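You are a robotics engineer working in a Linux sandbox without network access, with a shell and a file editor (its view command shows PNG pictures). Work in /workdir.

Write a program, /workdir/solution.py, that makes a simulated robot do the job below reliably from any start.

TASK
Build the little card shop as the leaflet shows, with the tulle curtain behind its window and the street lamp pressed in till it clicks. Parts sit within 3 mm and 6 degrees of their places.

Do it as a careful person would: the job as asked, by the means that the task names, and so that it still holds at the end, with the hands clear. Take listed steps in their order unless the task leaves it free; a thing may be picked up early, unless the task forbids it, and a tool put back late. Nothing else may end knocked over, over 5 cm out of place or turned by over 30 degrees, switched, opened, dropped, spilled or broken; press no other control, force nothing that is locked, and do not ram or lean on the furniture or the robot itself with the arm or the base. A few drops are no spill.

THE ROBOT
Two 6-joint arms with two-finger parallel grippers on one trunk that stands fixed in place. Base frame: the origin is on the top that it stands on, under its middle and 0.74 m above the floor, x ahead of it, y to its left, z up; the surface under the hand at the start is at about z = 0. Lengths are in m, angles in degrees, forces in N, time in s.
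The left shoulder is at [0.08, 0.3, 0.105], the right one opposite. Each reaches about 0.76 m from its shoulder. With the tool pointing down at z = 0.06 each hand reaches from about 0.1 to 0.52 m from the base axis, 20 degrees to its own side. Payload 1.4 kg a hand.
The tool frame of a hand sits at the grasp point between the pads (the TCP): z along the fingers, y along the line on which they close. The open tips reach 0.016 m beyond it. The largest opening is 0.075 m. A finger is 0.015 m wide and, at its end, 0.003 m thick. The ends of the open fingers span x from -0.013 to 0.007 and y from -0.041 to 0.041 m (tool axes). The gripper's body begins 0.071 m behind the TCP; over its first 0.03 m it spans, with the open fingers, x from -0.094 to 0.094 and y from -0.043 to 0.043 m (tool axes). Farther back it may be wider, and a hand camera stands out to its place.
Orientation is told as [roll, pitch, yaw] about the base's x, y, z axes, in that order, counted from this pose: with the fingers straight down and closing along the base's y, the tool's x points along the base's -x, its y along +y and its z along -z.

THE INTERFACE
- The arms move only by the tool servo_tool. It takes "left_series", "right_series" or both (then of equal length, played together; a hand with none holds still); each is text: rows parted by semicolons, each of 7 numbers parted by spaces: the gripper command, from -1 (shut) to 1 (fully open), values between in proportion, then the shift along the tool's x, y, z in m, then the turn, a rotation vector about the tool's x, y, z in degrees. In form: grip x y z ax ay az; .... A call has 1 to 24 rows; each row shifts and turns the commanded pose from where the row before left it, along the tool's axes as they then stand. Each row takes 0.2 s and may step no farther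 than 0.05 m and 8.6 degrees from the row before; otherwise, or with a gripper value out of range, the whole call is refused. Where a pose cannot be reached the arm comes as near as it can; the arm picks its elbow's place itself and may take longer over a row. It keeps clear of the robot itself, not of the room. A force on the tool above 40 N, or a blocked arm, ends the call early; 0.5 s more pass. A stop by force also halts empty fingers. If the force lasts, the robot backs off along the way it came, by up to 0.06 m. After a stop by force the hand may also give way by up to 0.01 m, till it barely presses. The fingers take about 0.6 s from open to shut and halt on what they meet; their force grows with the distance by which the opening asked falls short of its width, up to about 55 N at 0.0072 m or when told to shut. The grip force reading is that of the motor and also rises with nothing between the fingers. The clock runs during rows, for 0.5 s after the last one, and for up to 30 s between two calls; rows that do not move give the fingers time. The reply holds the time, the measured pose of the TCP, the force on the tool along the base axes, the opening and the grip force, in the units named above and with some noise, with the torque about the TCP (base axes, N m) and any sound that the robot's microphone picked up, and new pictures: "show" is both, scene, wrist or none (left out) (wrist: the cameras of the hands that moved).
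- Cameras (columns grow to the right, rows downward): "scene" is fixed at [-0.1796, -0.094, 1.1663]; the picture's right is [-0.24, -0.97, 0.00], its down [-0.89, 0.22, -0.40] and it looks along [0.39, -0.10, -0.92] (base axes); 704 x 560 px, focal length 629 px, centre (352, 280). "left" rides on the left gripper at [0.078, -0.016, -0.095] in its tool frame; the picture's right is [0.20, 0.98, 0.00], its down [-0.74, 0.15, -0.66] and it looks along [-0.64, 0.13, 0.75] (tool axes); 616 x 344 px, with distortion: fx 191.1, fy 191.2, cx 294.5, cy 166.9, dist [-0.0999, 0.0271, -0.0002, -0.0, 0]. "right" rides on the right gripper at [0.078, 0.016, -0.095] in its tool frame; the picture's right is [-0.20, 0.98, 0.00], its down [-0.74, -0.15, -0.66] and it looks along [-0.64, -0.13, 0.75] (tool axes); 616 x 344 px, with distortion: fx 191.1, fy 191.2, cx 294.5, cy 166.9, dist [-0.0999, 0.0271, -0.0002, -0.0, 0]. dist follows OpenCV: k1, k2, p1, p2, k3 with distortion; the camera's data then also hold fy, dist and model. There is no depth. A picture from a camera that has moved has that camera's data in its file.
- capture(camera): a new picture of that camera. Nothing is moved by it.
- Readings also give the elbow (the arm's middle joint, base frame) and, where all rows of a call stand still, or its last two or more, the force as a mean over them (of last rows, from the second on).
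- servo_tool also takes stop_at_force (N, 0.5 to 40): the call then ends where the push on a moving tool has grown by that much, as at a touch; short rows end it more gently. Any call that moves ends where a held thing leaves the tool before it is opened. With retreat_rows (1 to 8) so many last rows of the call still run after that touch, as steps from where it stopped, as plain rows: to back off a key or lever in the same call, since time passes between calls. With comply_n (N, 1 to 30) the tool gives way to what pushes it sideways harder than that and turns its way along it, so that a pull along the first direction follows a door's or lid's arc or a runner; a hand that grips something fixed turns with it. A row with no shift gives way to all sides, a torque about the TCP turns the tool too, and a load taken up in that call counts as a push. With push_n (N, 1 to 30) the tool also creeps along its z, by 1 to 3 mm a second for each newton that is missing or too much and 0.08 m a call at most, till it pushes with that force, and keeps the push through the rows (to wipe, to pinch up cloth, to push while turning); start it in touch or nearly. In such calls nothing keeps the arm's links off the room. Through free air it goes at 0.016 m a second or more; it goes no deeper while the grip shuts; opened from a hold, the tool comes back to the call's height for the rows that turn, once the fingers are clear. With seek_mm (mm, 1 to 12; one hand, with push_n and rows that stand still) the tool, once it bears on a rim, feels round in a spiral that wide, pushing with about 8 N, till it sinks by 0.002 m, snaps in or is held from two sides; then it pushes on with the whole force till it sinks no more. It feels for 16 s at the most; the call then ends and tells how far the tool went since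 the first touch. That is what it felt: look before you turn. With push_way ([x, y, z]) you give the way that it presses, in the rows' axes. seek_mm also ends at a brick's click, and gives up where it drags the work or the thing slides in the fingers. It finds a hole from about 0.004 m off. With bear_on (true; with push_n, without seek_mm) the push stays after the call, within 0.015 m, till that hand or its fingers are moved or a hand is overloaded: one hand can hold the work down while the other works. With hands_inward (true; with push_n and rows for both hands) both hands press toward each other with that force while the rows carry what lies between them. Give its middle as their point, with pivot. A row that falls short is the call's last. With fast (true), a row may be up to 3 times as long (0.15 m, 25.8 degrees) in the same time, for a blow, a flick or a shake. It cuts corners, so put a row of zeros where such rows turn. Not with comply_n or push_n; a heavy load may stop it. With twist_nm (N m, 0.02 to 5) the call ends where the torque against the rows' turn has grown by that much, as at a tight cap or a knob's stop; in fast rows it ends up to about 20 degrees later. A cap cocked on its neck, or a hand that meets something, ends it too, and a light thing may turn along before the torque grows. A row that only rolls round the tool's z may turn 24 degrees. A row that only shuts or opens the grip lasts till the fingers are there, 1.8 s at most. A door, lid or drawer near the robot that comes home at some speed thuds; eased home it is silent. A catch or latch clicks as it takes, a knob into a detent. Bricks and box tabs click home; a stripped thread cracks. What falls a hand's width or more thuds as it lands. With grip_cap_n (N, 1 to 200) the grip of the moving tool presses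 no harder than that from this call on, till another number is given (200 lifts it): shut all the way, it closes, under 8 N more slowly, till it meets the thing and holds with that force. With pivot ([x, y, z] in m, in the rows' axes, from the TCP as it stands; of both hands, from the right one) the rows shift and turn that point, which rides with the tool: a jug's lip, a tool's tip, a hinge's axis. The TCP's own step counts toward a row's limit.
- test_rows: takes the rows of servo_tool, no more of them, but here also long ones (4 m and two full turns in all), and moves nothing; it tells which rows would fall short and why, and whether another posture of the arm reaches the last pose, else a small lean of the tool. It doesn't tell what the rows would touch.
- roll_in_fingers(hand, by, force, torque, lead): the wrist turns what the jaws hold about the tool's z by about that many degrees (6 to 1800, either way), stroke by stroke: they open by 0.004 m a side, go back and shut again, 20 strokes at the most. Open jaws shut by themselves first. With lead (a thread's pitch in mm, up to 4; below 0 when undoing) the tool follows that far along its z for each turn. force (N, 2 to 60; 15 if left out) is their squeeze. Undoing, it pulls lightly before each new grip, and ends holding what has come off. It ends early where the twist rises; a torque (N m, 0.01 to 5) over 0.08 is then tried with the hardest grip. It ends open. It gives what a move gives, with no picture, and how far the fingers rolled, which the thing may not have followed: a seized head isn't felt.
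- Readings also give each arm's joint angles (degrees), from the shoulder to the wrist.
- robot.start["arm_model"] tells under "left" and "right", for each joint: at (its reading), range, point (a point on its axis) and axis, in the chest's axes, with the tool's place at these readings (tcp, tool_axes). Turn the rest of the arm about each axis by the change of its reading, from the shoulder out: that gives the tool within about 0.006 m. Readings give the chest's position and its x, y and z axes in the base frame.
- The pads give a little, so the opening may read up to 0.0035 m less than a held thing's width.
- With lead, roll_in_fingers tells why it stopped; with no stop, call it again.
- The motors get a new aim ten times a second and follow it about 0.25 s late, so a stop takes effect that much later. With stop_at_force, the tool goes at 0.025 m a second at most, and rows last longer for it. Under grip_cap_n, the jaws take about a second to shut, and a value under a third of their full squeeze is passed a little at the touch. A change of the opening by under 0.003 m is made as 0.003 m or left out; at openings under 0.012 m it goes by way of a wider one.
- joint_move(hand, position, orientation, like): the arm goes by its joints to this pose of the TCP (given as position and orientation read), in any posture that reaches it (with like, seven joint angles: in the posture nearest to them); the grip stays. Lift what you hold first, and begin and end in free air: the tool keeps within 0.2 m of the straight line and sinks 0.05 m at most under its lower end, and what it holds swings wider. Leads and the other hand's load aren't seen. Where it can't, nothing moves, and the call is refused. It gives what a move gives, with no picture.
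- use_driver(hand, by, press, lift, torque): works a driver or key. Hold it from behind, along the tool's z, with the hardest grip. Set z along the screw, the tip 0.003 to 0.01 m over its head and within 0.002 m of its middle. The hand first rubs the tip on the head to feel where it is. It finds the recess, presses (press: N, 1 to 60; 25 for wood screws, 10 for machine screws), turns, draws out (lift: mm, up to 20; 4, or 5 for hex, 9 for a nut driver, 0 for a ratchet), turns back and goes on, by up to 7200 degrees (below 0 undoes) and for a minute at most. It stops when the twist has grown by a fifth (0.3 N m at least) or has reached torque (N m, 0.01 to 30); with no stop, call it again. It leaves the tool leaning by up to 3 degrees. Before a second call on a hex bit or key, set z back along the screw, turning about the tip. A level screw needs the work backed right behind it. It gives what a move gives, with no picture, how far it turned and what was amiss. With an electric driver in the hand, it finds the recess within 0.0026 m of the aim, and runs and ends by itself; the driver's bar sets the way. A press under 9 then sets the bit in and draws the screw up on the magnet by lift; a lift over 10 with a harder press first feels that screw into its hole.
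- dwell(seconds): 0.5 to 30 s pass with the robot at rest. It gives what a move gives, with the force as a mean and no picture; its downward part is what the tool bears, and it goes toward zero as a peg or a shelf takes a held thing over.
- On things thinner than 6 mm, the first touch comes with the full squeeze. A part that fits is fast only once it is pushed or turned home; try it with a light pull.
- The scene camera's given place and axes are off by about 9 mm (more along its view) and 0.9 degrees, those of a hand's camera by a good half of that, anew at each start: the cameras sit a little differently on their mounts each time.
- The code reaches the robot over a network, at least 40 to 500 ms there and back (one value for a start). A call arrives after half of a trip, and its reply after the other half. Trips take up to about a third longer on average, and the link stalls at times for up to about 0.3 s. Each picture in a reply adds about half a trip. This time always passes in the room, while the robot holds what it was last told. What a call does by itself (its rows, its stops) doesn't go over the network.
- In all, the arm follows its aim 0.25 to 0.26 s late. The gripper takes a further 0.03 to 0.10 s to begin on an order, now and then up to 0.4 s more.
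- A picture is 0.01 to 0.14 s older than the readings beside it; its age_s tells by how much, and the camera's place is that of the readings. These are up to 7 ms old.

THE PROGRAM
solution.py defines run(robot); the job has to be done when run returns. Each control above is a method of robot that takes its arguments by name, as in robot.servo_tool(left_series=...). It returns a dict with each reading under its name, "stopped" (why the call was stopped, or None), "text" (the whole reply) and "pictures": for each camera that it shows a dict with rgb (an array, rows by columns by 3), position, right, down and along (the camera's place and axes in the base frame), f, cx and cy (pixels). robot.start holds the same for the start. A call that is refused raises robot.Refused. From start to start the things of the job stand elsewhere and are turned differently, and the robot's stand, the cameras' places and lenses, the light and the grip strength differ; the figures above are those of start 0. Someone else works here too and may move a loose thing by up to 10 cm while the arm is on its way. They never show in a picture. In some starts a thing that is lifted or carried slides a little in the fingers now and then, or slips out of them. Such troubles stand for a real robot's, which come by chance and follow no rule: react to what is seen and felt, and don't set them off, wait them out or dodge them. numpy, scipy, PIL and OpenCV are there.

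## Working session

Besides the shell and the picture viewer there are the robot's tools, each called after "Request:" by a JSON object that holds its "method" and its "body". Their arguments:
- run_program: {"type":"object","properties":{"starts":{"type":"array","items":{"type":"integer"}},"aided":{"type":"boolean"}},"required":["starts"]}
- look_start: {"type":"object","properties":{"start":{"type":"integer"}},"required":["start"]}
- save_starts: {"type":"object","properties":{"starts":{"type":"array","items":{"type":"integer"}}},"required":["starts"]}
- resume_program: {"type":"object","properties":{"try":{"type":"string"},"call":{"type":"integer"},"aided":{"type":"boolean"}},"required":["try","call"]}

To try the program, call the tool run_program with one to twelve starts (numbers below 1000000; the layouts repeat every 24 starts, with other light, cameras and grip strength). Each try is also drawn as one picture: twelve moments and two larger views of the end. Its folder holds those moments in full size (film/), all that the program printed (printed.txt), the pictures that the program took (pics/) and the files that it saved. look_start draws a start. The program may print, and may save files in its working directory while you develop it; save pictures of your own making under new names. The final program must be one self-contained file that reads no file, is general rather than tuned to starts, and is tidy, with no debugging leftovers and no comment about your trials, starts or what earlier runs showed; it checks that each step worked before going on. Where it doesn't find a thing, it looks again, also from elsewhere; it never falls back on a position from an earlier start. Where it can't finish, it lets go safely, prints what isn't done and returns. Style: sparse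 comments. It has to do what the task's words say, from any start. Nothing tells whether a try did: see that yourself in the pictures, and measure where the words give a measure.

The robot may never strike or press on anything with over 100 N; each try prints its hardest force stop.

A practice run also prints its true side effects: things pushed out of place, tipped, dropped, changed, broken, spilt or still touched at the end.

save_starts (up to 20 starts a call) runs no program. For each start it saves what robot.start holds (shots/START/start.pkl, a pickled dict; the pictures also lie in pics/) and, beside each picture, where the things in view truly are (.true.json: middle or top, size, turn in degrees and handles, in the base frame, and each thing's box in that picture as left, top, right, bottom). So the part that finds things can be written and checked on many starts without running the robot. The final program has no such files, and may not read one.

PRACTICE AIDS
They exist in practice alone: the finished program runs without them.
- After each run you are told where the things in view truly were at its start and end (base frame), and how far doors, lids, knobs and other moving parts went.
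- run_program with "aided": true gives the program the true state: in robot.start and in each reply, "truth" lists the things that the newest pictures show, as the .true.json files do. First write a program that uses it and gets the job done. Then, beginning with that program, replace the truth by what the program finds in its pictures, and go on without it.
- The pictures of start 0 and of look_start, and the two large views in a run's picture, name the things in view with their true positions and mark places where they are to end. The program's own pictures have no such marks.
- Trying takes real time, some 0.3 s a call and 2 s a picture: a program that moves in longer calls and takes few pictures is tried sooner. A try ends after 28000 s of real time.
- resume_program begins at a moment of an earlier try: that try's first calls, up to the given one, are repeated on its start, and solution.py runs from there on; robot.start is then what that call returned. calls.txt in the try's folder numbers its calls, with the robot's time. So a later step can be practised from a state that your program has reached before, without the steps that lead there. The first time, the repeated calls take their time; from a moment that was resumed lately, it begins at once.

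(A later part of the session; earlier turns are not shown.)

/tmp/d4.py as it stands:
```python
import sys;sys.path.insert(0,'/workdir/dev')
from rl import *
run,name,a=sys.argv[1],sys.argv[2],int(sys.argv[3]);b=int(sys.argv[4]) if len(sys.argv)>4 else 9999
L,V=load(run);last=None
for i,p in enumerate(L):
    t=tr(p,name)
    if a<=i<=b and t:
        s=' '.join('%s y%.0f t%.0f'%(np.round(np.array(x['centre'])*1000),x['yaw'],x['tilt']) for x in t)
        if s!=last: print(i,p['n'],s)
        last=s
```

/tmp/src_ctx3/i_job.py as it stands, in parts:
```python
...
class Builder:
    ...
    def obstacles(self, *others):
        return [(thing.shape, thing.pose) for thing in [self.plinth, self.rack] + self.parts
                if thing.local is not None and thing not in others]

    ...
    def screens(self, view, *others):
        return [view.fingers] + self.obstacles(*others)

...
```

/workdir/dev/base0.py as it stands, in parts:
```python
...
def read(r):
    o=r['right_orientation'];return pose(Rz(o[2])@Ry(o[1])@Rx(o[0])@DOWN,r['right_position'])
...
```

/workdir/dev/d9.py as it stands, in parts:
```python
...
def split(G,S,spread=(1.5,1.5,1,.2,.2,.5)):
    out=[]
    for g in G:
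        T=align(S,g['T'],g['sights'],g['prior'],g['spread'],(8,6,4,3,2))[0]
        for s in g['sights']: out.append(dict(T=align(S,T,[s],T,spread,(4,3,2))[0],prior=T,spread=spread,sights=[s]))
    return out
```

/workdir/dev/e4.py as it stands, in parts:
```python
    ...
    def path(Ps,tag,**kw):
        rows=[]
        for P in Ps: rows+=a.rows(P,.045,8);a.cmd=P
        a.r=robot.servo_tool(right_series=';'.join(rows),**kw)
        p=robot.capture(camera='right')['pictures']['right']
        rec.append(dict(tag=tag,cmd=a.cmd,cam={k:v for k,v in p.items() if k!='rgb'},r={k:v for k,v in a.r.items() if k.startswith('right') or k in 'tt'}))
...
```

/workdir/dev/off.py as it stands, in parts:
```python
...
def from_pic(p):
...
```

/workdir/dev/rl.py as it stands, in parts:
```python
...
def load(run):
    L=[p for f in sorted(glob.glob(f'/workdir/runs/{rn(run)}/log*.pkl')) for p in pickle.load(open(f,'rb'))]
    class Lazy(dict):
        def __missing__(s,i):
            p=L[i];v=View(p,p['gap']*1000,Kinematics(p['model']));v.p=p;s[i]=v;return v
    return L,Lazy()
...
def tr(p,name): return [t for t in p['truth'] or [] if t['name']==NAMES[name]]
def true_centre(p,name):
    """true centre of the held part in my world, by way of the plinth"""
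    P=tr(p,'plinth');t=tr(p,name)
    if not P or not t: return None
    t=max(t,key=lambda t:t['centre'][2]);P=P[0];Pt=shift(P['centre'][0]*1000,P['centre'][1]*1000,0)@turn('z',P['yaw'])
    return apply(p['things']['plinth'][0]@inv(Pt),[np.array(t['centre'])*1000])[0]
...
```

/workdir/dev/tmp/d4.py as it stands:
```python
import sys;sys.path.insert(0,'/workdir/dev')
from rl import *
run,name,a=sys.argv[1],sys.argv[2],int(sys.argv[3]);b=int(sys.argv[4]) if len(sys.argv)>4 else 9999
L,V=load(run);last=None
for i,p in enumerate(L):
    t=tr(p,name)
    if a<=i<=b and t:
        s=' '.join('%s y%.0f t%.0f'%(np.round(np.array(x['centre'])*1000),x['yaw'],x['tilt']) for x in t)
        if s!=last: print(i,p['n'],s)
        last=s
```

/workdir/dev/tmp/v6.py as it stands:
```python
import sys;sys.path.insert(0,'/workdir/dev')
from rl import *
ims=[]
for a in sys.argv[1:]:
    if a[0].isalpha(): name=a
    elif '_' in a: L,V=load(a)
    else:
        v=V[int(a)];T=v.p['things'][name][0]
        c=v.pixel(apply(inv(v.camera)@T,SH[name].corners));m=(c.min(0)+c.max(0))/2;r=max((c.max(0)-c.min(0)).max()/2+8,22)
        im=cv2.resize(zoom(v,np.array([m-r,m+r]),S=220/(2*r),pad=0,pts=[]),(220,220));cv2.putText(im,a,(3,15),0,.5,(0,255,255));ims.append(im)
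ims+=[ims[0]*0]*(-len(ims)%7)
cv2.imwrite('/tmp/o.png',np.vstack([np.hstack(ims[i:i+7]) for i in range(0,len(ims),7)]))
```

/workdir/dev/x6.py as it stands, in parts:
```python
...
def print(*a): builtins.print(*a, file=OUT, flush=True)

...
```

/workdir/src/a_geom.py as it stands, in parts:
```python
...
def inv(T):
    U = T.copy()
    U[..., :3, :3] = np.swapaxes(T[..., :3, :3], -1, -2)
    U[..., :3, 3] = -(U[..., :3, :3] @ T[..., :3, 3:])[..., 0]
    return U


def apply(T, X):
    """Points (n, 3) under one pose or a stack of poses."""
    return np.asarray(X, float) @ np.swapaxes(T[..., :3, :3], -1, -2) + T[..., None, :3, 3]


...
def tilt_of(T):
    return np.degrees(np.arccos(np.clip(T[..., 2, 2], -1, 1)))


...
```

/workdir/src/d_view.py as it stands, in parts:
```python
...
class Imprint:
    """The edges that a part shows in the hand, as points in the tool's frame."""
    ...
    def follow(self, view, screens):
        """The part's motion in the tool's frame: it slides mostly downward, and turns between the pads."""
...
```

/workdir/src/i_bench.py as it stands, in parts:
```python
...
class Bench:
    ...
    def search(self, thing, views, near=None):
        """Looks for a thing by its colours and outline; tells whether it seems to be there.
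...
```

```bash
cd /workdir; sed -n '/== curtain/,/== rear wall/p' runs/056_start66/dev.txt | grep -v "^   plinth" | cut -c1-150 | head -48; echo; sed -n '/== curtain/,/== rear wall/p' runs/056_start67/dev.txt | grep -v "^   plinth" | cut -c1-150 | head -42
```

```text
== curtain cost 0.8 tilt -5 [18.  0. 77.] to [26. -8. 16.] pic 93 call 282
   locate rack 93 0.61 [291.39 -90.73   0.18 -90.99]
   locate rack 94 0.60 [291.36 -90.66   0.6  -90.95]
   take [-0.59  0.01 -0.6   0.52 -0.23  0.14] [ 0.28  0.   -0.6   0.   -0.23 -0.  ]
DROP curtain lift
Trouble with the curtain: dropped.
 recover 295 96
 examine curtain 0.66 [ 0.1 -0.  -0.7  1.9  0.   0.1]  pic 99 3
== curtain cost 1.0 tilt 10 [18.  0. 77.] to [26. -8. 16.] pic 99 call 307
   locate rack 99 0.61 [290.94 -92.42   0.12 -90.7 ]
   locate rack 100 0.62 [291.18 -92.51  -0.08 -90.63]
   take [-2.99 -0.04  0.24  0.44  0.    0.09] [-0.34  0.    0.24 -0.    0.    0.  ]
   gap 2.0 force 52 call 319
   lower -2 [ 0.07 -0.71  6.91 -0.22 -0.28  0.03] F [0.3, -2.3, 9.3]
   lower 22 [-0.12 -1.41 21.24  0.07 -0.26 -0.01] F [0.1, 0.2, -0.7]
   lower -2 [-2.14 -0.47  3.62 -0.25  0.31 -0.07] F [0.8, -1.2, 8.6]
   lower 22 [-2.32 -0.18 21.45  0.25  0.04  0.03] F [0.4, 0.3, -0.7]
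   lower -2 [-1.04 -6.93 11.46 -0.73  0.1  -0.07] F [-0.3, -1.7, 13.8]
   lower 15 [-0.54 -6.56 16.5  -0.33 -0.07 -0.3 ] F [-1.8, 1.1, -1.5]
   lower -2 [ 0.03 -0.89  2.62 -0.27  0.03 -0.15] F [0.5, -0.9, 4.8]
   press 6 [-0.7   0.15  2.09  0.01  0.24 -0.29] F [0.8, -0.8, 6.8]
   wedge [-0.16 -2.13  5.63 -0.63  0.29 -5.13] F [2.3, -1.1, 4.5]
 examine curtain 0.37 [-1.   0.8 -1.4 -8.   0.6  0.6] TRUE [  -3.  -40.    8. -179.] tilt 90 pic 115 7
The curtain does not stand right; it is taken again.
== curtain cost 2.7 tilt -20 [18.  0. 77.] to [26. -8. 16.] pic 115 call 383
   straddle [ 0.37  0.08  0.56 -0.09 -0.05  0.06] -0.5
   take [ 2.94  1.15 -0.61 -0.32  0.03  0.01] [-0.19  0.   -0.62  0.    0.04  0.  ]
   press 6 [ 1.8   8.88 -8.41  2.26 -0.5   0.14] F [-0.5, 0.4, 0.3]
   wedge [ 2.58  9.23 -9.64  2.33 -0.85  5.26] F [-1.3, 0.7, -1.0]
 examine curtain 0.42 [-0.4 -0.1 -1.  -3.3 -0.1 -0.9] TRUE [  -3.  -40.    8. -179.] tilt 90 pic 126 7
The curtain does not stand right; it is taken again.
== curtain cost 2.4 tilt -20 [18.  0. 77.] to [26. -8. 16.] pic 126 call 422
   straddle [ 0.03  0.74 -1.11 -0.18  0.08  0.33] -1.0
   take [-1.37  0.97  1.17 -0.4  -0.06 -0.02] [-0.22  0.    1.17  0.   -0.07  0.  ]
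   press 6 [ 1.39 10.82 -8.22  2.52 -0.4  -0.35] F [0.6, 0.1, 0.4]
   wedge [ 0.31 11.75 -7.84  2.87 -0.07 -5.43] F [0.6, 0.1, 0.0]
 examine curtain 0.35 [-0.8  1.1 -0.4 -7.2 -0.7 -0.4] TRUE [  -3.  -40.    8. -179.] tilt 90 pic 137 7
The curtain does not stand right; it is taken again.
== curtain cost 2.7 tilt -20 [18.  0. 77.] to [26. -8. 16.] pic 137 call 464
   straddle [-0.83 -0.18  1.32 -0.46 -0.07  0.17] -1.5
   take [ 3.48  1.13 -1.28 -0.23  0.06  0.08] [ 0.74  0.   -1.29  0.    0.08  0.  ]
   press 6 [ 2.86 11.07 -8.96  2.82 -0.49  0.04] F [-1.2, -0.8, -0.6]
   wedge [ 3.85 12.79 -9.8   3.17 -0.89  5.18] F [-1.8, 0.1, -0.6]
 examine curtain 0.36 [-0.5 -0.9 -0.4 -5.5 -0.1  0.9] TRUE [  -3.  -40.    8. -179.] tilt 90 pic 148 7
The curtain does not stand right; it is taken again.
== curtain cost 2.5 tilt -20 [18.  0. 77.] to [26. -8. 16.] pic 148 call 501
   straddle [ 1.09 -0.6   0.8  -0.04  0.17  0.17] -1.5
   take [-2.94 -0.92 -0.96 -0.   -0.16 -0.17] [-0.72  0.   -0.93  0.   -0.18  0.  ]

== curtain cost 0.8 tilt -5 [18.  0. 77.] to [26. -8. 16.] pic 55 call 160
   locate rack 55 0.67 [ 329.63 -182.26    0.74  -90.16]
   locate rack 56 0.64 [ 329.72 -182.21    0.94  -90.13]
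   take [ 0.86 -0.17 -0.98  0.45 -0.12 -0.  ] [ 0.74  0.   -0.98  0.   -0.12 -0.  ]
DROP curtain lift
Trouble with the curtain: dropped.
 recover 174 58
   locate rack 64 0.60 [ 330.23 -182.46    0.12  -90.22]
 examine curtain 0.65 [-0.9 -0.1  0.   2.9 -0.   0.2]  pic 65 7
== curtain cost 1.0 tilt 10 [18.  0. 77.] to [26. -8. 16.] pic 65 call 195
   locate rack 65 0.65 [ 329.44 -185.08    0.42  -90.38]
   locate rack 66 0.65 [ 329.63 -185.16    0.08  -90.3 ]
   take [-2.   -0.19  1.88  0.16 -0.15  0.  ] [-0.34  0.    1.9   0.   -0.15  0.  ]
   gap 2.0 force 59 call 206
   lower -2 [-1.74 -1.9   7.28 -0.54  0.44 -0.05] F [0.7, -0.2, 10.7]
   lower 22 [-1.8  -2.92 23.94 -0.45  0.34  0.27] F [-1.8, 0.5, -2.4]
   lower -2 [-0.52 -0.75  7.28 -0.54  0.64  0.14] F [0.2, -0.7, 10.3]
   lower 22 [ 0.91 -0.22 22.63 -0.17  0.13  0.24] F [0.1, 0.1, -1.6]
   lower -2 [-1.13 -6.71  7.9  -0.75  0.34 -0.08] F [-0.3, -2.5, 11.3]
   lower 12 [-0.23 -5.52 12.7  -0.17  0.22  0.23] F [-2.0, 1.1, -1.3]
   lower -2 [-0.46 -0.89  7.12 -0.46  0.25 -0.02] F [0.6, -1.4, 10.2]
   lower 12 [ 1.82  0.63 10.99  0.29 -0.18 -0.05] F [0.1, -0.4, -2.1]
   lower -2 [-2.38 -0.67  7.08 -0.34  0.46  0.29] F [0.6, -1.5, 9.2]
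   lower 12 [-1.67  0.48 13.17  0.03  0.03 -0.12] F [-1.6, 2.4, -1.2]
   lower -2 [ 1.91 -0.2  -0.09 -0.09  0.03 -0.04] F [0.9, -1.7, 3.9]
   press 6 [ 1.5   1.19 -0.58  0.21  0.12 -0.08] F [0.1, -1.0, 5.9]
   wedge [ 2.29  0.66  0.4  -0.51  0.39 -2.33] F [-0.7, -0.8, -0.4]
 examine curtain 0.54 [-0.1  0.4  0.1 10.5  0.2 -0.9] TRUE [   0.25    6.28   -0.   -180.  ] tilt 11 pic 80 7
The curtain does not stand right; it is taken again.
== curtain cost 3.1 tilt -10 [18.  0. 77.] to [26. -8. 16.] pic 80 call 295
   straddle [-0.44  0.56 -1.46  0.18 -0.04  0.04] 0.5
   take [-0.16 -0.19  1.47  0.33  0.05 -0.3 ] [0.31 0.   1.48 0.   0.04 0.  ]
   press 6 [ 0.24  0.7  -0.38 -0.17 -0.2  -0.26] F [-0.5, -1.0, 8.4]
   wedge [-0.76  0.08  0.09 -0.09  0.03 -1.95] F [-2.6, -0.4, 0.8]
 examine curtain 0.71 [ 0.7 -0.2  0.2 10.1 -0.6 -0. ] TRUE [   0.25    6.28   -0.   -180.  ] tilt 11 pic 91 7
The curtain does not stand right; it is taken again.
== curtain cost 3.1 tilt -10 [18.  0. 77.] to [26. -8. 16.] pic 91 call 335
   straddle [-0.9   2.49 -1.3  -0.01 -0.14  0.41] 1.0
   take [ 0.38 -0.21  1.45  0.35  0.13 -0.32] [0.39 0.   1.45 0.   0.13 0.  ]
   press 6 [ 0.48  1.41 -0.39 -0.22 -0.21 -0.75] F [1.4, -0.8, 8.8]
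   wedge [-0.28  0.88  0.06 -0.23  0.14 -2.07] F [-0.6, -0.8, 1.2]
 examine curtain 0.58 [  0.7  -0.2  -0.1 -10.6  -0.4  -0.1] TRUE [  -0.35   -6.4    -0.   -180.  ] tilt 11 pic 102 7
```

```bash
cd /workdir; sed -n '/== lamp/,$p' runs/056_start67/dev.txt | grep -v "^   plinth" | cut -c1-150 | head -50; cd dev; python tmp/d4.py 56_66 curtain 60 100;  python tmp/d4.py 56_67 curtain 50 90
```

```text
== lamp cost 0.9 tilt -0 [ 0.  0. 23.] to [-80. -60.  16.] pic 260 call 1027
   locate lamp 260 0.75 [ 252.26 -759.21    0.37   -0.  ]
   locate lamp 261 0.67 [ 252.97 -758.83    0.38   -0.  ]
   take [ 0.15 -0.33  2.28 -0.14  0.57  0.  ] [ 0.15 -0.33  2.28 -0.14  0.57  0.  ]
   gap 16.4 force 59 call 1042
DROP lamp mouth
Trouble with the lamp: dropped.
 recover 1059 267
   load 267 -0.05 0.01 [-0.5   8.25  2.75] 
Trouble with the lamp: the hand did not get where it was sent.
 recover 1066 268
   load 268 -0.05 0.02 [-1.25  8.5   2.25] 
Trouble with the lamp: the hand did not get where it was sent.
 recover 1073 269
   load 269 -0.06 0.03 [-2.    8.75  1.5 ] 
   !! call 1080 stopped in row 9 (right hand): the force on the tool passed its limit at 40 N (the readings are from after the stop); the commanded po
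Trouble with the lamp: stopped in row 9 (right hand): the force on the tool passed its limit at 40 N (the readings are from after the stop); the comma
 recover 1080 270
   !! call 1081 None ['stops so far: 1, the hardest at 40 N']
   !! call 1082 None ['stops so far: 1, the hardest at 40 N']
   !! call 1083 None ['stops so far: 1, the hardest at 40 N']
   !! call 1084 None ['stops so far: 1, the hardest at 40 N']
   !! call 1085 None ['stops so far: 1, the hardest at 40 N']
   load 270 -0.06 -0.00 [1.75 9.75 9.  ] 
   !! call 1087 None ['stops so far: 1, the hardest at 40 N']
Trouble with the lamp: the hand did not get where it was sent.
 recover 1087 271
   !! call 1088 None ['stops so far: 1, the hardest at 40 N']
   !! call 1089 None ['stops so far: 1, the hardest at 40 N']
   !! call 1090 None ['stops so far: 1, the hardest at 40 N']
   !! call 1091 None ['stops so far: 1, the hardest at 40 N']
   !! call 1092 None ['stops so far: 1, the hardest at 40 N']
   load 271 -0.07 0.02 [ 0.75 10.75  9.  ] 
   !! call 1094 None ['stops so far: 1, the hardest at 40 N']
Trouble with the lamp: the hand did not get where it was sent.
 recover 1094 272
   !! call 1095 None ['stops so far: 1, the hardest at 40 N']
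   !! call 1096 None ['stops so far: 1, the hardest at 40 N']
   !! call 1097 None ['stops so far: 1, the hardest at 40 N']
   !! call 1098 None ['stops so far: 1, the hardest at 40 N']
   !! call 1099 None ['stops so far: 1, the hardest at 40 N']
   load 272 -0.07 0.01 [-2.    9.    1.75] 
   !! call 1101 None ['stops so far: 1, the hardest at 40 N']
Trouble with the lamp: the hand did not get where it was sent.
Stopping: the lamp could not be set in.
 recover 1101 273
   !! call 1102 None ['stops so far: 1, the hardest at 40 N']
   !! call 1103 None ['stops so far: 1, the hardest at 40 N']
   !! call 1104 stopped in row 17 (right hand): the force on the tool changed by as much as was asked; the commanded pose now lies on the row's line, 
   !! call 1105 None ['stops so far: 1, the hardest at 40 N']
60 168 [ 183. -129.   45.] y-90 t2
95 291 [ 181. -129.   45.] y-90 t0
96 299 [ 180. -128.   45.] y-90 t2
50 135 [ 213. -220.   45.] y-90 t2
57 170 [ 211. -219.   45.] y-89 t0
58 178 [ 209. -218.   45.] y-90 t3
67 203 [ 211. -218.   45.] y-89 t0
68 206 [ 227. -220.  167.] y-88 t20
69 209 [ 254. -399.  163.] y85 t14
70 211 [ 248. -420.   66.] y85 t0
71 215 [ 247. -422.   59.] y86 t1
72 249 [ 248. -420.   58.] y86 t1
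73 279 [ 254. -419.   46.] y85 t11
83 311 [ 247. -418.   47.] y85 t0
84 320 [ 254. -419.   46.] y85 t11
```

```bash
cd /workdir; cat > dev/tmp/t1.py <<'E'
import glob,re,collections,sys
D=collections.defaultdict(list)
for f in sorted(glob.glob('/workdir/runs/0*/dev.txt')):
    r=f.split('/')[3]
    if int(r[:3])<int(sys.argv[1]): continue
    for ep in open(f).read().split('\n== ')[1:]:
        name=ep.split(' cost')[0];z=float(re.search(r'to \[(.*?)\]',ep)[1].split()[2])
        ep=ep.split('Trouble')[0]
        n=len(re.findall(r'\n   lower (-2|75|-4|2) ',ep))
        if n: D[name+('@rack' if z==18 else '')].append((n,r.replace('_start','_')[1:]))
for k,v in D.items(): print(k,len(v),'2x:',sum(n==2 for n,_ in v),[f'{r}x{n}' for n,r in v if n>2])
E
python dev/tmp/t1.py 40; for a in "054_start65 curtain rear" "054_start65 right.pot lamp"; do set -- $a; sed -n "/== $2/,/== $3/p" runs/$1/dev.txt | cut -c1-130 | grep -v "lower [12][0-9] "; done
```

```text
counter 39 2x: 1 ['50_46x7']
dress form 40 2x: 0 []
curtain 43 2x: 2 ['40_20x5', '43_35x8', '43_37x5', '43_39x6', '48_42x4', '48_45x7', '54_65x4', '56_66x4', '56_67x6']
rear wall 41 2x: 1 ['43_38x10', '49_46x5', '56_67x4']
left wall 39 2x: 2 ['43_37x6']
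right wall 41 2x: 0 []
gate 39 2x: 2 []
front wall 48 2x: 3 ['43_37x6', '48_44x5', '52_53x5']
left pot 37 2x: 2 ['43_36x5', '43_37x4', '49_46x15', '50_46x9']
right pot 37 2x: 1 ['43_37x5', '48_36x4', '48_42x9', '49_47x4', '52_52x4', '54_65x7']
lamp 41 2x: 16 ['43_31x3', '48_43x16', '50_48x4']
roof 35 2x: 0 ['43_41x16', '48_36x16']
chimney 32 2x: 0 []
sign 32 2x: 1 ['43_37x4', '48_43x4', '52_53x5']
front wall@rack 6 2x: 2 []
== curtain cost 0.8 tilt -5 [18.  0. 77.] to [26. -8. 16.] pic 55 call 176
   locate rack 55 0.53 [ 311.52 -194.36    0.85  -91.04]
   locate rack 56 0.52 [ 311.56 -195.41    1.73  -91.26]
   take [-1.19  0.52 -0.11  0.39 -0.19  0.2 ] [-1.06  0.   -0.12  0.   -0.18 -0.  ]
   gap 2.1 force 58 call 187
   plinth [ 268.22 -434.42   -0.06  -88.69] [ 88.   563.48 109.34  86.     6.27]
   plinth [ 269.59 -434.71    0.08  -88.57] [ 98.   506.71 102.69  90.     8.55]
   plinth [ 270.14 -434.4     0.21  -88.39] [101.   486.13 105.75  87.     8.45]
   lower -2 [ 0.27 -0.83  9.27 -0.29  0.32 -0.04] F [0.3, -1.7, 11.4]
   lower -2 [-1.11 -1.16  9.16 -0.29  0.31 -0.14] F [-0.2, -0.9, 10.8]
   lower -2 [ 0.   -4.17  9.1  -0.28  0.33 -0.14] F [0.3, -1.6, 11.5]
   plinth [ 269.7  -435.16    0.18  -88.58] [ 93.   501.4  109.01  82.     7.91]
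   lower -2 [ 1.85 -0.88 -1.1   0.19 -0.07  0.02] F [0.9, -0.9, 4.4]
   press 6 [ 1.83 -0.12 -1.76  0.29  0.03 -0.09] F [-1.6, 0.5, 5.9]
   wedge [ 1.33  0.28 -0.91  0.3   0.25 -1.48] F [0.1, -1.9, 1.4]
 examine curtain 0.44 [ 0.6  2.2  0.6  2.2  0.7 -1.3] TRUE [ -0.26   0.1   -0.   179.  ] tilt 1 pic 67 3
== rear wall cost 0.5 tilt -10 [ 0.  0. 66.] to [  0.  62. 101.] pic 67 call 249
== right pot cost 1.3 tilt -0 [ 0.  0. 27.] to [ 46. -58.  16.] pic 127 call 492
   locate right pot 127 0.65 [ 239.04 -581.99   -0.09   -0.  ]
   locate right pot 128 0.50 [ 238.34 -583.55   -0.07   -0.  ]
   take [-1.64  0.17 -0.32  0.21 -0.21  0.  ] [-1.64  0.17 -0.32  0.21 -0.21  0.  ]
   gap 21.7 force 58 call 506
   plinth [ 270.55 -433.09    0.09  -88.74] 0.71
   plinth [ 270.55 -433.09    0.09  -88.74] 0.46
   plinth [ 270.55 -433.09    0.09  -88.74] 0.45
   lower -2 [-0.46  0.43  7.14  0.4  -0.65 -0.06] F [-1.9, 0.0, 11.5]
   lower -2 [ 0.78  0.81  7.49  0.01 -0.41  0.35] F [-1.2, -0.8, 8.9]
   lower -2 [ 2.88 -1.79  7.07 -0.07 -0.46  0.25] F [-2.7, 0.1, 10.6]
   plinth [ 269.67 -432.04   -0.06  -88.55] 0.51
   lower -2 [ 0.56 -0.26  7.5   0.12 -0.38  0.16] F [-2.0, -0.4, 11.0]
   lower -2 [-0.2  -0.01  7.27  0.14 -0.6  -0.04] F [-1.1, 0.1, 11.5]
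   lower -2 [ 2.99  1.37  7.34  0.09 -0.37 -0.04] F [-1.7, 1.4, 8.6]
   plinth [ 269.83 -431.43   -0.03  -88.35] 0.58
   lower -2 [ 0.88 -3.63 -0.46 -0.06 -0.05 -0.12] F [-0.7, 0.7, 2.0]
   press 6 [-0.5  -4.03 -0.94 -0.12  0.26 -0.21] F [0.0, 0.6, 8.1]
   plinth [ 270.41 -432.91   -0.05  -88.69] 0.71
 examine right pot 0.54 [ 0.  -0.6  0.3  0.  -0.2 -0. ] TRUE [ 0.02  0.36  0.   40.  ] tilt 0 pic 141 5
== lamp cost 1.7 tilt 5 [ 0.  0. 23.] to [-80. -60.  16.] pic 141 call 607
```

```bash
cd /workdir; cat > dev/tmp/t2.py <<'E'
import glob,re,collections,sys
import numpy as np
D=collections.defaultdict(list)
for f in sorted(glob.glob('/workdir/runs/0*/dev.txt')):
    r=f.split('/')[3]
    if int(r[:3])<int(sys.argv[1]): continue
    for ep in open(f).read().split('\n== ')[1:]:
        name=ep.split(' cost')[0]
        m=re.search(r'press 6 \[(.*?)\].*\n   wedge \[(.*?)\]',ep);e=re.search(r'examine %s.*tilt (\d+)'%name,ep)
        if m: D[name].append((round(abs(float(m[2].split()[5])),1),round(float(m[1].split()[2]),1),round(float(m[2].split()[2]),1),int(e[1]) if e else -1,r.replace('_start','_')[1:],'straddle' in ep))
for k,v in D.items():
    v=[x for x in v if not(x[4]=='56_66' and x[5])]
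    print(k,len(v),np.percentile([x[0] for x in v],[5,25,50,75,90]),sorted(v)[-7:]);print('  z',sorted(v,key=lambda x:x[1])[-5:]);print('  bad',[x for x in v if x[3]>3])
E
python dev/tmp/t2.py 30
```

```text
curtain 127 [1.63 1.9  2.1  2.6  3.  ] [(3.2, 0.0, 2.0, 11, '32_21', False), (3.4, -0.7, 0.3, 11, '32_21', False), (3.4, -0.4, 2.1, 11, '32_21', False), (3.4, -0.3, 2.2, 11, '32_21', False), (3.4, 0.2, 2.9, 11, '32_21', False), (4.9, -10.7, -10.6, 90, '56_66', False), (5.1, 2.1, 5.6, 90, '56_66', False)]
  z [(2.1, 1.1, 1.7, 1, '32_15', False), (1.9, 1.1, 1.4, 2, '49_59', False), (2.1, 1.4, 1.9, 0, '52_54', False), (3.0, 1.8, 4.4, 11, '32_21', False), (5.1, 2.1, 5.6, 90, '56_66', False)]
  bad [(1.9, 0.6, 1.0, 11, '32_21', False), (3.2, 0.0, 2.0, 11, '32_21', False), (2.0, 0.6, 1.2, 11, '32_21', False), (3.4, -0.4, 2.1, 11, '32_21', False), (2.7, -0.9, 0.7, 11, '32_21', False), (3.2, -0.1, 1.9, 11, '32_21', False), (3.0, 1.8, 4.4, 11, '32_21', False), (2.6, -0.8, 0.1, 11, '32_21', False), (3.4, -0.7, 0.3, 11, '32_21', False), (3.0, -0.3, 1.6, 11, '32_21', False), (2.6, -0.4, 0.6, 11, '32_21', False), (3.0, 0.8, 3.3, 11, '32_21', False), (2.8, 0.2, 1.1, 11, '32_21', False), (3.4, 0.2, 2.9, 11, '32_21', False), (1.4, -0.4, 0.2, 11, '32_21', False), (3.4, -0.3, 2.2, 11, '32_21', False), (1.9, 0.3, 1.1, 11, '32_21', False), (2.4, -0.3, 1.2, 11, '32_9', False), (2.1, -1.2, 0.4, 11, '32_9', False), (2.6, -0.1, 1.4, 11, '33_23', False), (2.0, 0.2, 0.5, 11, '40_20', False), (2.3, -0.6, -0.1, 11, '40_20', True), (2.2, 0.2, 0.9, 11, '42_2', False), (1.8, -0.5, -0.1, 11, '43_31', False), (2.1, -1.6, -1.0, 11, '43_31', True), (1.9, -0.6, 0.2, 11, '43_31', True), (2.7, -0.6, 0.3, 11, '43_31', True), (2.0, -0.6, 0.2, 11, '43_31', True), (1.7, -0.7, -0.1, 11, '43_31', True), (2.3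, -0.3, 0.5, 11, '43_32', False), (1.8, -0.5, 0.1, 11, '43_32', True), (3.0, -0.7, 0.6, 11, '43_32', True), (1.9, -0.8, -0.1, 4, '43_32', True), (2.3, -0.0, 0.8, 11, '43_33', False), (2.9, 0.3, 0.7, 11, '43_35', False), (2.5, -0.4, -0.0, 11, '43_36', False), (2.0, 0.2, 0.8, 11, '43_39', False), (1.9, -1.8, -0.9, 11, '48_42', False), (2.5, -0.4, -0.1, 11, '48_42', True), (1.9, -0.5, 0.1, 11, '48_42', True), (1.8, 0.8, 1.2, 11, '48_44', False), (2.0, 0.3, 1.1, 11, '50_48', False), (2.7, -1.1, -0.1, 5, '50_48', True), (2.2, -1.5, -0.8, 4, '50_48', True), (1.8, -0.3, 0.2, 11, '54_62', False), (2.5, -0.8, 0.1, 5, '54_62', True), (2.6, -0.8, -0.1, 4, '54_62', True), (1.6, 0.9, 1.5, 11, '54_63', False), (5.1, 2.1, 5.6, 90, '56_66', False), (4.9, -10.7, -10.6, 90, '56_66', False), (2.3, -0.6, 0.4, 11, '56_67', False), (1.9, -0.4, 0.1, 11, '56_67', True), (2.1, -0.4, 0.1, 11, '56_67', True), (2.0, -0.4, 0.1, 11, '56_67', True), (2.1, -0.6, 0.1, 11, '56_67', True)]
gate 57 [2.1 2.3 2.5 2.6 2.7] [(2.7, -0.4, 0.3, 0, '43_31', False), (2.7, -0.4, 1.3, 1, '54_60', False), (2.9, -1.0, -0.4, 0, '54_65', False), (2.9, -1.0, 0.1, 0, '33_9', True), (2.9, -0.6, -0.0, 0, '36_29', False), (2.9, -0.0, 0.6, 2, '33_23', False), (2.9, 0.2, 0.7, 0, '48_43', False)]
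  z [(2.4, 0.4, 0.6, 0, '43_40', False), (2.5, 0.4, 1.1, 2, '49_47', False), (2.0, 0.5, 1.1, 2, '50_59', False), (2.4, 0.5, 0.9, 1, '54_64', False), (2.5, 1.6, 2.1, 1, '32_21', False)]
  bad []
sign 43 [2.5  2.6  2.8  3.05 3.28] [(3.2, -3.0, -2.2, 0, '54_64', False), (3.2, -1.7, -0.3, 1, '43_41', True), (3.3, -4.1, -2.6, 0, '43_31', False), (3.3, -3.5, -2.4, 0, '34_19', False), (3.3, -2.8, -0.2, 4, '32_9', False), (3.4, -3.2, -2.7, 0, '43_33', False), (3.5, -3.2, -1.8, 0, '36_29', False)]
  z [(3.3, -2.8, -0.2, 4, '32_9', False), (2.9, -2.8, -1.9, 0, '50_59', False), (3.1, -1.7, -0.9, 0, '43_33', True), (3.2, -1.7, -0.3, 1, '43_41', True), (2.9, 1.5, 3.0, 0, '32_4', False)]
  bad [(3.3, -2.8, -0.2, 4, '32_9', False)]
```

```bash
cd /workdir/dev; cat > /tmp/a2.py <<'E'
import sys;sys.path.insert(0,'/workdir/dev')
from off import *
np.set_printoptions(precision=2,suppress=True,linewidth=200)
L,V=load('56_66');b=from_pic(L[102]);p=b.load
im=Imprint(V[101],p.shape,L[102]['shown'],b.screens(V[101],p))
for i in range(102,108):
    im.follow(V[i],b.obstacles());print(i,L[i]['n'],im.dbg,[(t['centre'],t['tilt']) for t in tr(L[i],'curtain')])
E
python /tmp/a2.py; python tmp/v6.py 56_66 curtain 101 104 105 106 107 108 109
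```

```text
102 319 (np.float64(0.6689105033874512), np.float64(0.6692715158462524), array([ 0.  , -0.25,  0.  ])) [([0.187, -0.134, 0.17], 17)]
103 322 (np.float64(0.3380965292453766), np.float64(0.3519683904181954), array([0.  , 1.5 , 1.75])) [([0.279, -0.331, 0.159], 8)]
104 324 (np.float64(0.34664490818977356), np.float64(0.3502865592436908), array([0.  , 0.25, 1.  ])) [([0.276, -0.344, 0.062], 5)]
105 328 (np.float64(0.34652408957481384), np.float64(0.3502767271341113), array([-0.25, -0.75,  0.25])) [([0.277, -0.346, 0.056], 4)]
106 348 (np.float64(0.4011097848415375), np.float64(0.40310983662496874), array([-0.25, -0.75,  0.  ])) [([0.283, -0.347, 0.062], 4)]
107 352 (np.float64(0.34652113914489746), np.float64(0.34910677736413753), array([-0.25, -0.75,  0.25])) [([0.277, -0.346, 0.061], 4)]
```

View /tmp/o.png

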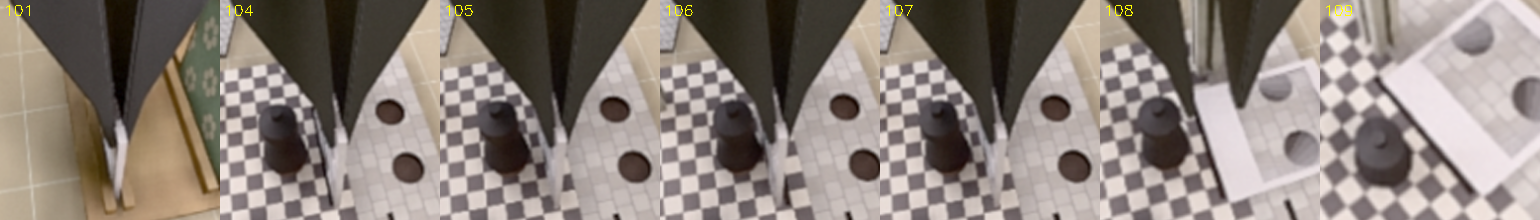

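```bash
cd /workdir/dev; cat > tmp/t3.py <<'E'
import sys;sys.path.insert(0,'/workdir/dev')
from rl import *
np.set_printoptions(precision=1,suppress=True,linewidth=200)
for a in sys.argv[1:]:
    if a[0].isalpha(): name=a;continue
    L,V=load(a);out=[]
    for i,p in enumerate(L):
        if name in p['things'] and p['things'][name][1] is not None and p['site'] is not None:
            T=p['things'][name][0];c=true_centre(p,name)
            if c is None or np.linalg.norm((T-p['site'])[:2,3])>9 or tilt_of(T)>3: continue
            d=apply(inv(T),[c])[0]-(SH[name].low+SH[name].high)/2
            out.append('%s t%d/%.0f'%(d,max(tr(p,name),key=lambda t:t['centre'][2])['tilt'],tilt_of(T)))
    print(a,name,*out[1:4],sep='  ')
E
python tmp/t3.py curtain 40_20 43_35 43_37 43_39 48_42 48_45 54_65 56_66 56_67 54_58 54_60 54_61 54_62 "rear wall" 43_38 49_46 56_67 "left wall" 43_37 "front wall" 43_37 48_44 52_53 sign 43_37 48_43 52_53
```

```text
40_20  curtain  [-0.3 -1.  -0.4] t1/1  [ 0.4 -0.7 -0.5] t1/1  [-0.1  0.6 -0. ] t1/1
43_35  curtain  [-1.  -0.3 -0.7] t2/2  [ 0.   0.1 -0.3] t2/2  [-0.4 -0.5 -0.4] t2/2
43_37  curtain  [-1.2  1.   0.3] t1/1  [-0.5  0.2 -0.2] t1/1  [1.  0.1 0. ] t0/0
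43_39  curtain  [-0.3  0.1 -0.5] t1/0  [-0.1  1.5 -1. ] t1/1  [-0.1  1.  -0.8] t1/1
48_42  curtain  [-1.7 -0.  -1.1] t1/1  [-2.3 -0.   1.4] t0/0  [-1.7  0.3  1.4] t1/1
48_45  curtain  [-0.1  0.7 -1. ] t1/1  [-0.   1.1 -0.6] t0/0  [-1.   1.2 -0.6] t1/1
54_65  curtain  [-1.1  1.2 -2.1] t1/1  [-0.5  0.7  1.2] t0/0  [ 0.3 -0.2  0.6] t1/1
56_66  curtain  [-0.1 -0.1 -2.5] t4/1  [-0.4  0.3  3.5] t4/0  [0.3 0.2 2.7] t4/1
56_67  curtain  [-1.5 -0.6 -0.5] t1/1  [-2.3  0.4 -0.5] t1/1  [0.1 0.1 0. ] t0/0
54_58  curtain  [ 0.1 -0.5 -1.6] t1/1
54_60  curtain  [-0.9  0.3 -0. ] t1/0
54_61  curtain  [-0.8  0.9 -0.6] t1/1
54_62  curtain  [-1.5 -0.4 -0.8] t1/1  [-0.   0.6  0. ] t0/0  [-1.   0.1 -0. ] t0/0
43_38  rear wall  [-2.3 -0.1  0.2] t2/2  [-3.3  0.2 -0.6] t2/1  [-3.9  0.4  0.1] t3/2
49_46  rear wall  [ 3.7 -0.1 -0.8] t1/1  [ 2.7 -0.1 -0.4] t0/0  [ 3.7 -0.3  2.4] t0/0
56_67  rear wall  [-1.7 -0.1  0.1] t1/1  [-2.2  0.5  0.6] t1/1
43_37  left wall  [-2.1  0.5  0.8] t1/0  [-2.1 -0.4  0.6] t0/1  [-3.3  0.5 -0.1] t1/1
43_37  front wall  [0.4 0.5 0.4] t0/0  [-0.2 -0.   0.8] t1/1  [-1.7  1.1  0.6] t2/1
48_44  front wall  [-0.9 -0.5  0.6] t2/2  [ 2.4  1.1 -0.2] t0/0  [ 2.3  2.  -0.2] t0/0
52_53  front wall  [ 3.9 -0.8 -0.2] t2/2  [ 3.1 -0.2  0.5] t1/1
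43_37  sign  [-2.2 -0.2  0.3] t1/0  [-2.8 -1.1 -0.2] t1/1  [-2.3 -0.4  1.1] t1/1
48_43  sign  [-0.3 -1.1  0.9] t2/1  [ 0.5 -0.3  0.3] t2/1
52_53  sign  [ 1.7 -0.   0.1] t1/1  [1.5 0.4 1.2] t1/1
```

```bash
cd /workdir; sed -n '/== front wall/,$p' runs/056_start66/dev.txt | grep -v "^   plinth\|lower 1[0-9] \|lower 2[0-9] " | cut -c1-130 | head -62
```

```text
== front wall cost 5.2 tilt -0 [-17.   0.  58.] to [  0. -22. 101.] pic 275 call 947
   locate rack 275 0.66 [291.42 -91.07  -0.05 -90.73]
   locate rack 276 0.66 [291.58 -90.46   0.11 -90.79]
   take [ 2.68 -0.23  0.12  0.88  0.21  0.19] [-0.13  0.    0.1  -0.    0.26  0.  ]
DROP front wall lift
Trouble with the front wall: dropped.
 recover 960 278
   locate rack 278 0.71 [291.41 -88.39  -0.04 -90.86]
Trouble with the front wall: the hand did not get where it was sent.
 recover 965 279
   load 279 0.28 0.33 [-2.    3.25  4.5 ] 
   locate rack 279 0.72 [292.07 -90.98  -0.19 -91.  ]
   locate rack 280 0.70 [291.69 -89.93  -0.67 -90.91]
   locate rack 281 0.72 [291.82 -89.75  -0.54 -90.84]
   lower 2 [ 1.61 -0.06 28.88  2.22  0.91 -0.06] F [-2.6, 4.6, 26.2]
   lower 43 [ 3.04 -0.37 33.88  0.09 -0.6  -0.1 ] F [-1.9, -1.7, -1.4]
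   lower 2 [ 2.4   0.06 28.83  2.53  0.83 -0.07] F [-2.3, 0.1, 26.1]
   lower 43 [ 2.55 -0.05 33.45  0.08 -0.5   0.01] F [0.8, 0.2, 0.4]
   lower 2 [ 2.22 -1.14 29.22  3.31 -0.22  0.14] F [-1.8, 2.1, 24.5]
   lower 33 [ 2.21  0.14 31.77  1.38 -0.23  0.18] F [-0.7, -2.3, 1.9]
   locate rack 283 0.74 [291.8  -89.    -0.51 -90.78]
   lower 2 [ 0.75  0.66 12.24  1.52 -0.07  0.01] F [0.6, 0.8, 14.8]
   lower 2 [-1.08  0.27 12.45  1.11  0.11 -0.08] F [1.2, 2.1, 13.1]
   lower 2 [-0.54  0.43 12.25  0.59  0.38 -0.17] F [1.2, 1.8, 13.8]
   locate rack 284 0.74 [292.04 -89.64  -0.45 -90.86]
   lower 2 [-1.62 -0.56 12.2   0.56  0.61  0.02] F [1.3, 1.3, 12.7]
   lower 2 [-0.62  0.23 12.02  0.35  0.6  -0.08] F [0.6, 1.0, 12.6]
   lower 2 [-1.12 -0.51 12.24  0.5  -0.09  0.02] F [1.1, 1.7, 13.1]
   locate rack 285 0.72 [292.78 -89.73  -0.35 -90.99]
   lower 2 [ 2.11 -0.12 11.76 -0.33  0.93 -0.03] F [0.6, 1.0, 11.5]
   lower 2 [ 1.7  -0.97 12.13  0.76 -0.21  0.04] F [0.6, 2.3, 12.9]
   lower 2 [-0.33  0.71 11.75  0.11  0.56 -0.25] F [1.4, 1.5, 13.4]
   locate rack 286 0.72 [292.51 -89.77  -0.17 -90.9 ]
   lower 2 [-0.5  -0.67 11.96 -0.16  0.54  0.17] F [1.5, 1.7, 10.5]
   lower 2 [-0.82  0.39 11.89  0.06  0.46 -0.23] F [1.9, 1.9, 10.8]
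   lower 2 [-5.96  0.2  11.89  0.27  0.57 -0.04] F [2.3, 0.7, 11.6]
   locate rack 287 0.72 [293.19 -91.49  -0.16 -91.02]
   lower 2 [ 6.48 -0.2  11.79  0.16  0.36  0.18] F [1.0, 1.9, 11.9]
Trouble with the front wall: it would not go in.
 recover 1194 288
   search rack 0.52 0.29 tilt 0
   locate rack 295 0.40 [281.97 -90.43   0.52  89.37]
   load 296 0.37 0.57 [ 0.75  1.25 -2.75] SLID
   locate rack 296 0.46 [281.99 -90.47  -0.21  89.36]
   locate rack 297 0.41 [282.93 -90.66  -0.42  89.22]
   locate rack 298 0.40 [283.3  -90.2   -0.44  89.03]
   lower 2 [-2.05  0.33 14.87  0.34  0.65 -0.16] F [0.1, 0.4, 11.1]
   lower 2 [-2.77  4.43 25.43  1.61  1.32 -0.14] F [0.4, 1.7, 18.6]
   lower 39 [-5.4   4.17 42.53  0.41  0.85  0.04] F [-1.1, -1.1, -1.8]
   lower 2 [-0.4  -4.59 14.47  0.58  0.58 -0.26] F [0.2, 1.8, 12.8]
   locate rack 300 0.40 [282.87 -90.58  -0.47  89.04]
   lower 2 [-0.21 -0.17 10.71  0.19  0.59 -0.09] F [1.1, 1.4, 9.3]
   lower 2 [-2.45 -0.1  10.66  0.11  0.38 -0.09] F [1.1, 2.6, 9.2]
   lower 2 [ 0.46  0.87 10.35  0.68  0.82 -0.27] F [-0.8, 0.1, 6.8]
   locate rack 301 0.36 [282.54 -91.07  -0.25  89.11]
   lower 2 [ 0.72 -2.03 10.38  0.23  0.06  0.04] F [0.8, 0.5, 8.8]
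   lower 2 [ 0.55  1.44 10.58  0.11  0.15 -0.26] F [0.3, 2.2, 8.2]
   lower 2 [-4.67  0.26 10.2   0.29  0.76  0.05] F [0.2, 1.8, 8.3]
   locate rack 302 0.42 [283.23 -89.88  -0.25  89.11]
   lower 2 [ 3.16  0.03 10.26  0.32  0.45  0.15] F [0.7, 1.4, 8.9]
   lower 2 [-2.01 -1.47 10.42  0.13  0.64  0.15] F [-0.2, 0.6, 9.6]
   lower 2 [ 2.97  0.74 10.27 -0.09  0.43 -0.16] F [1.2, 1.7, 8.6]
```

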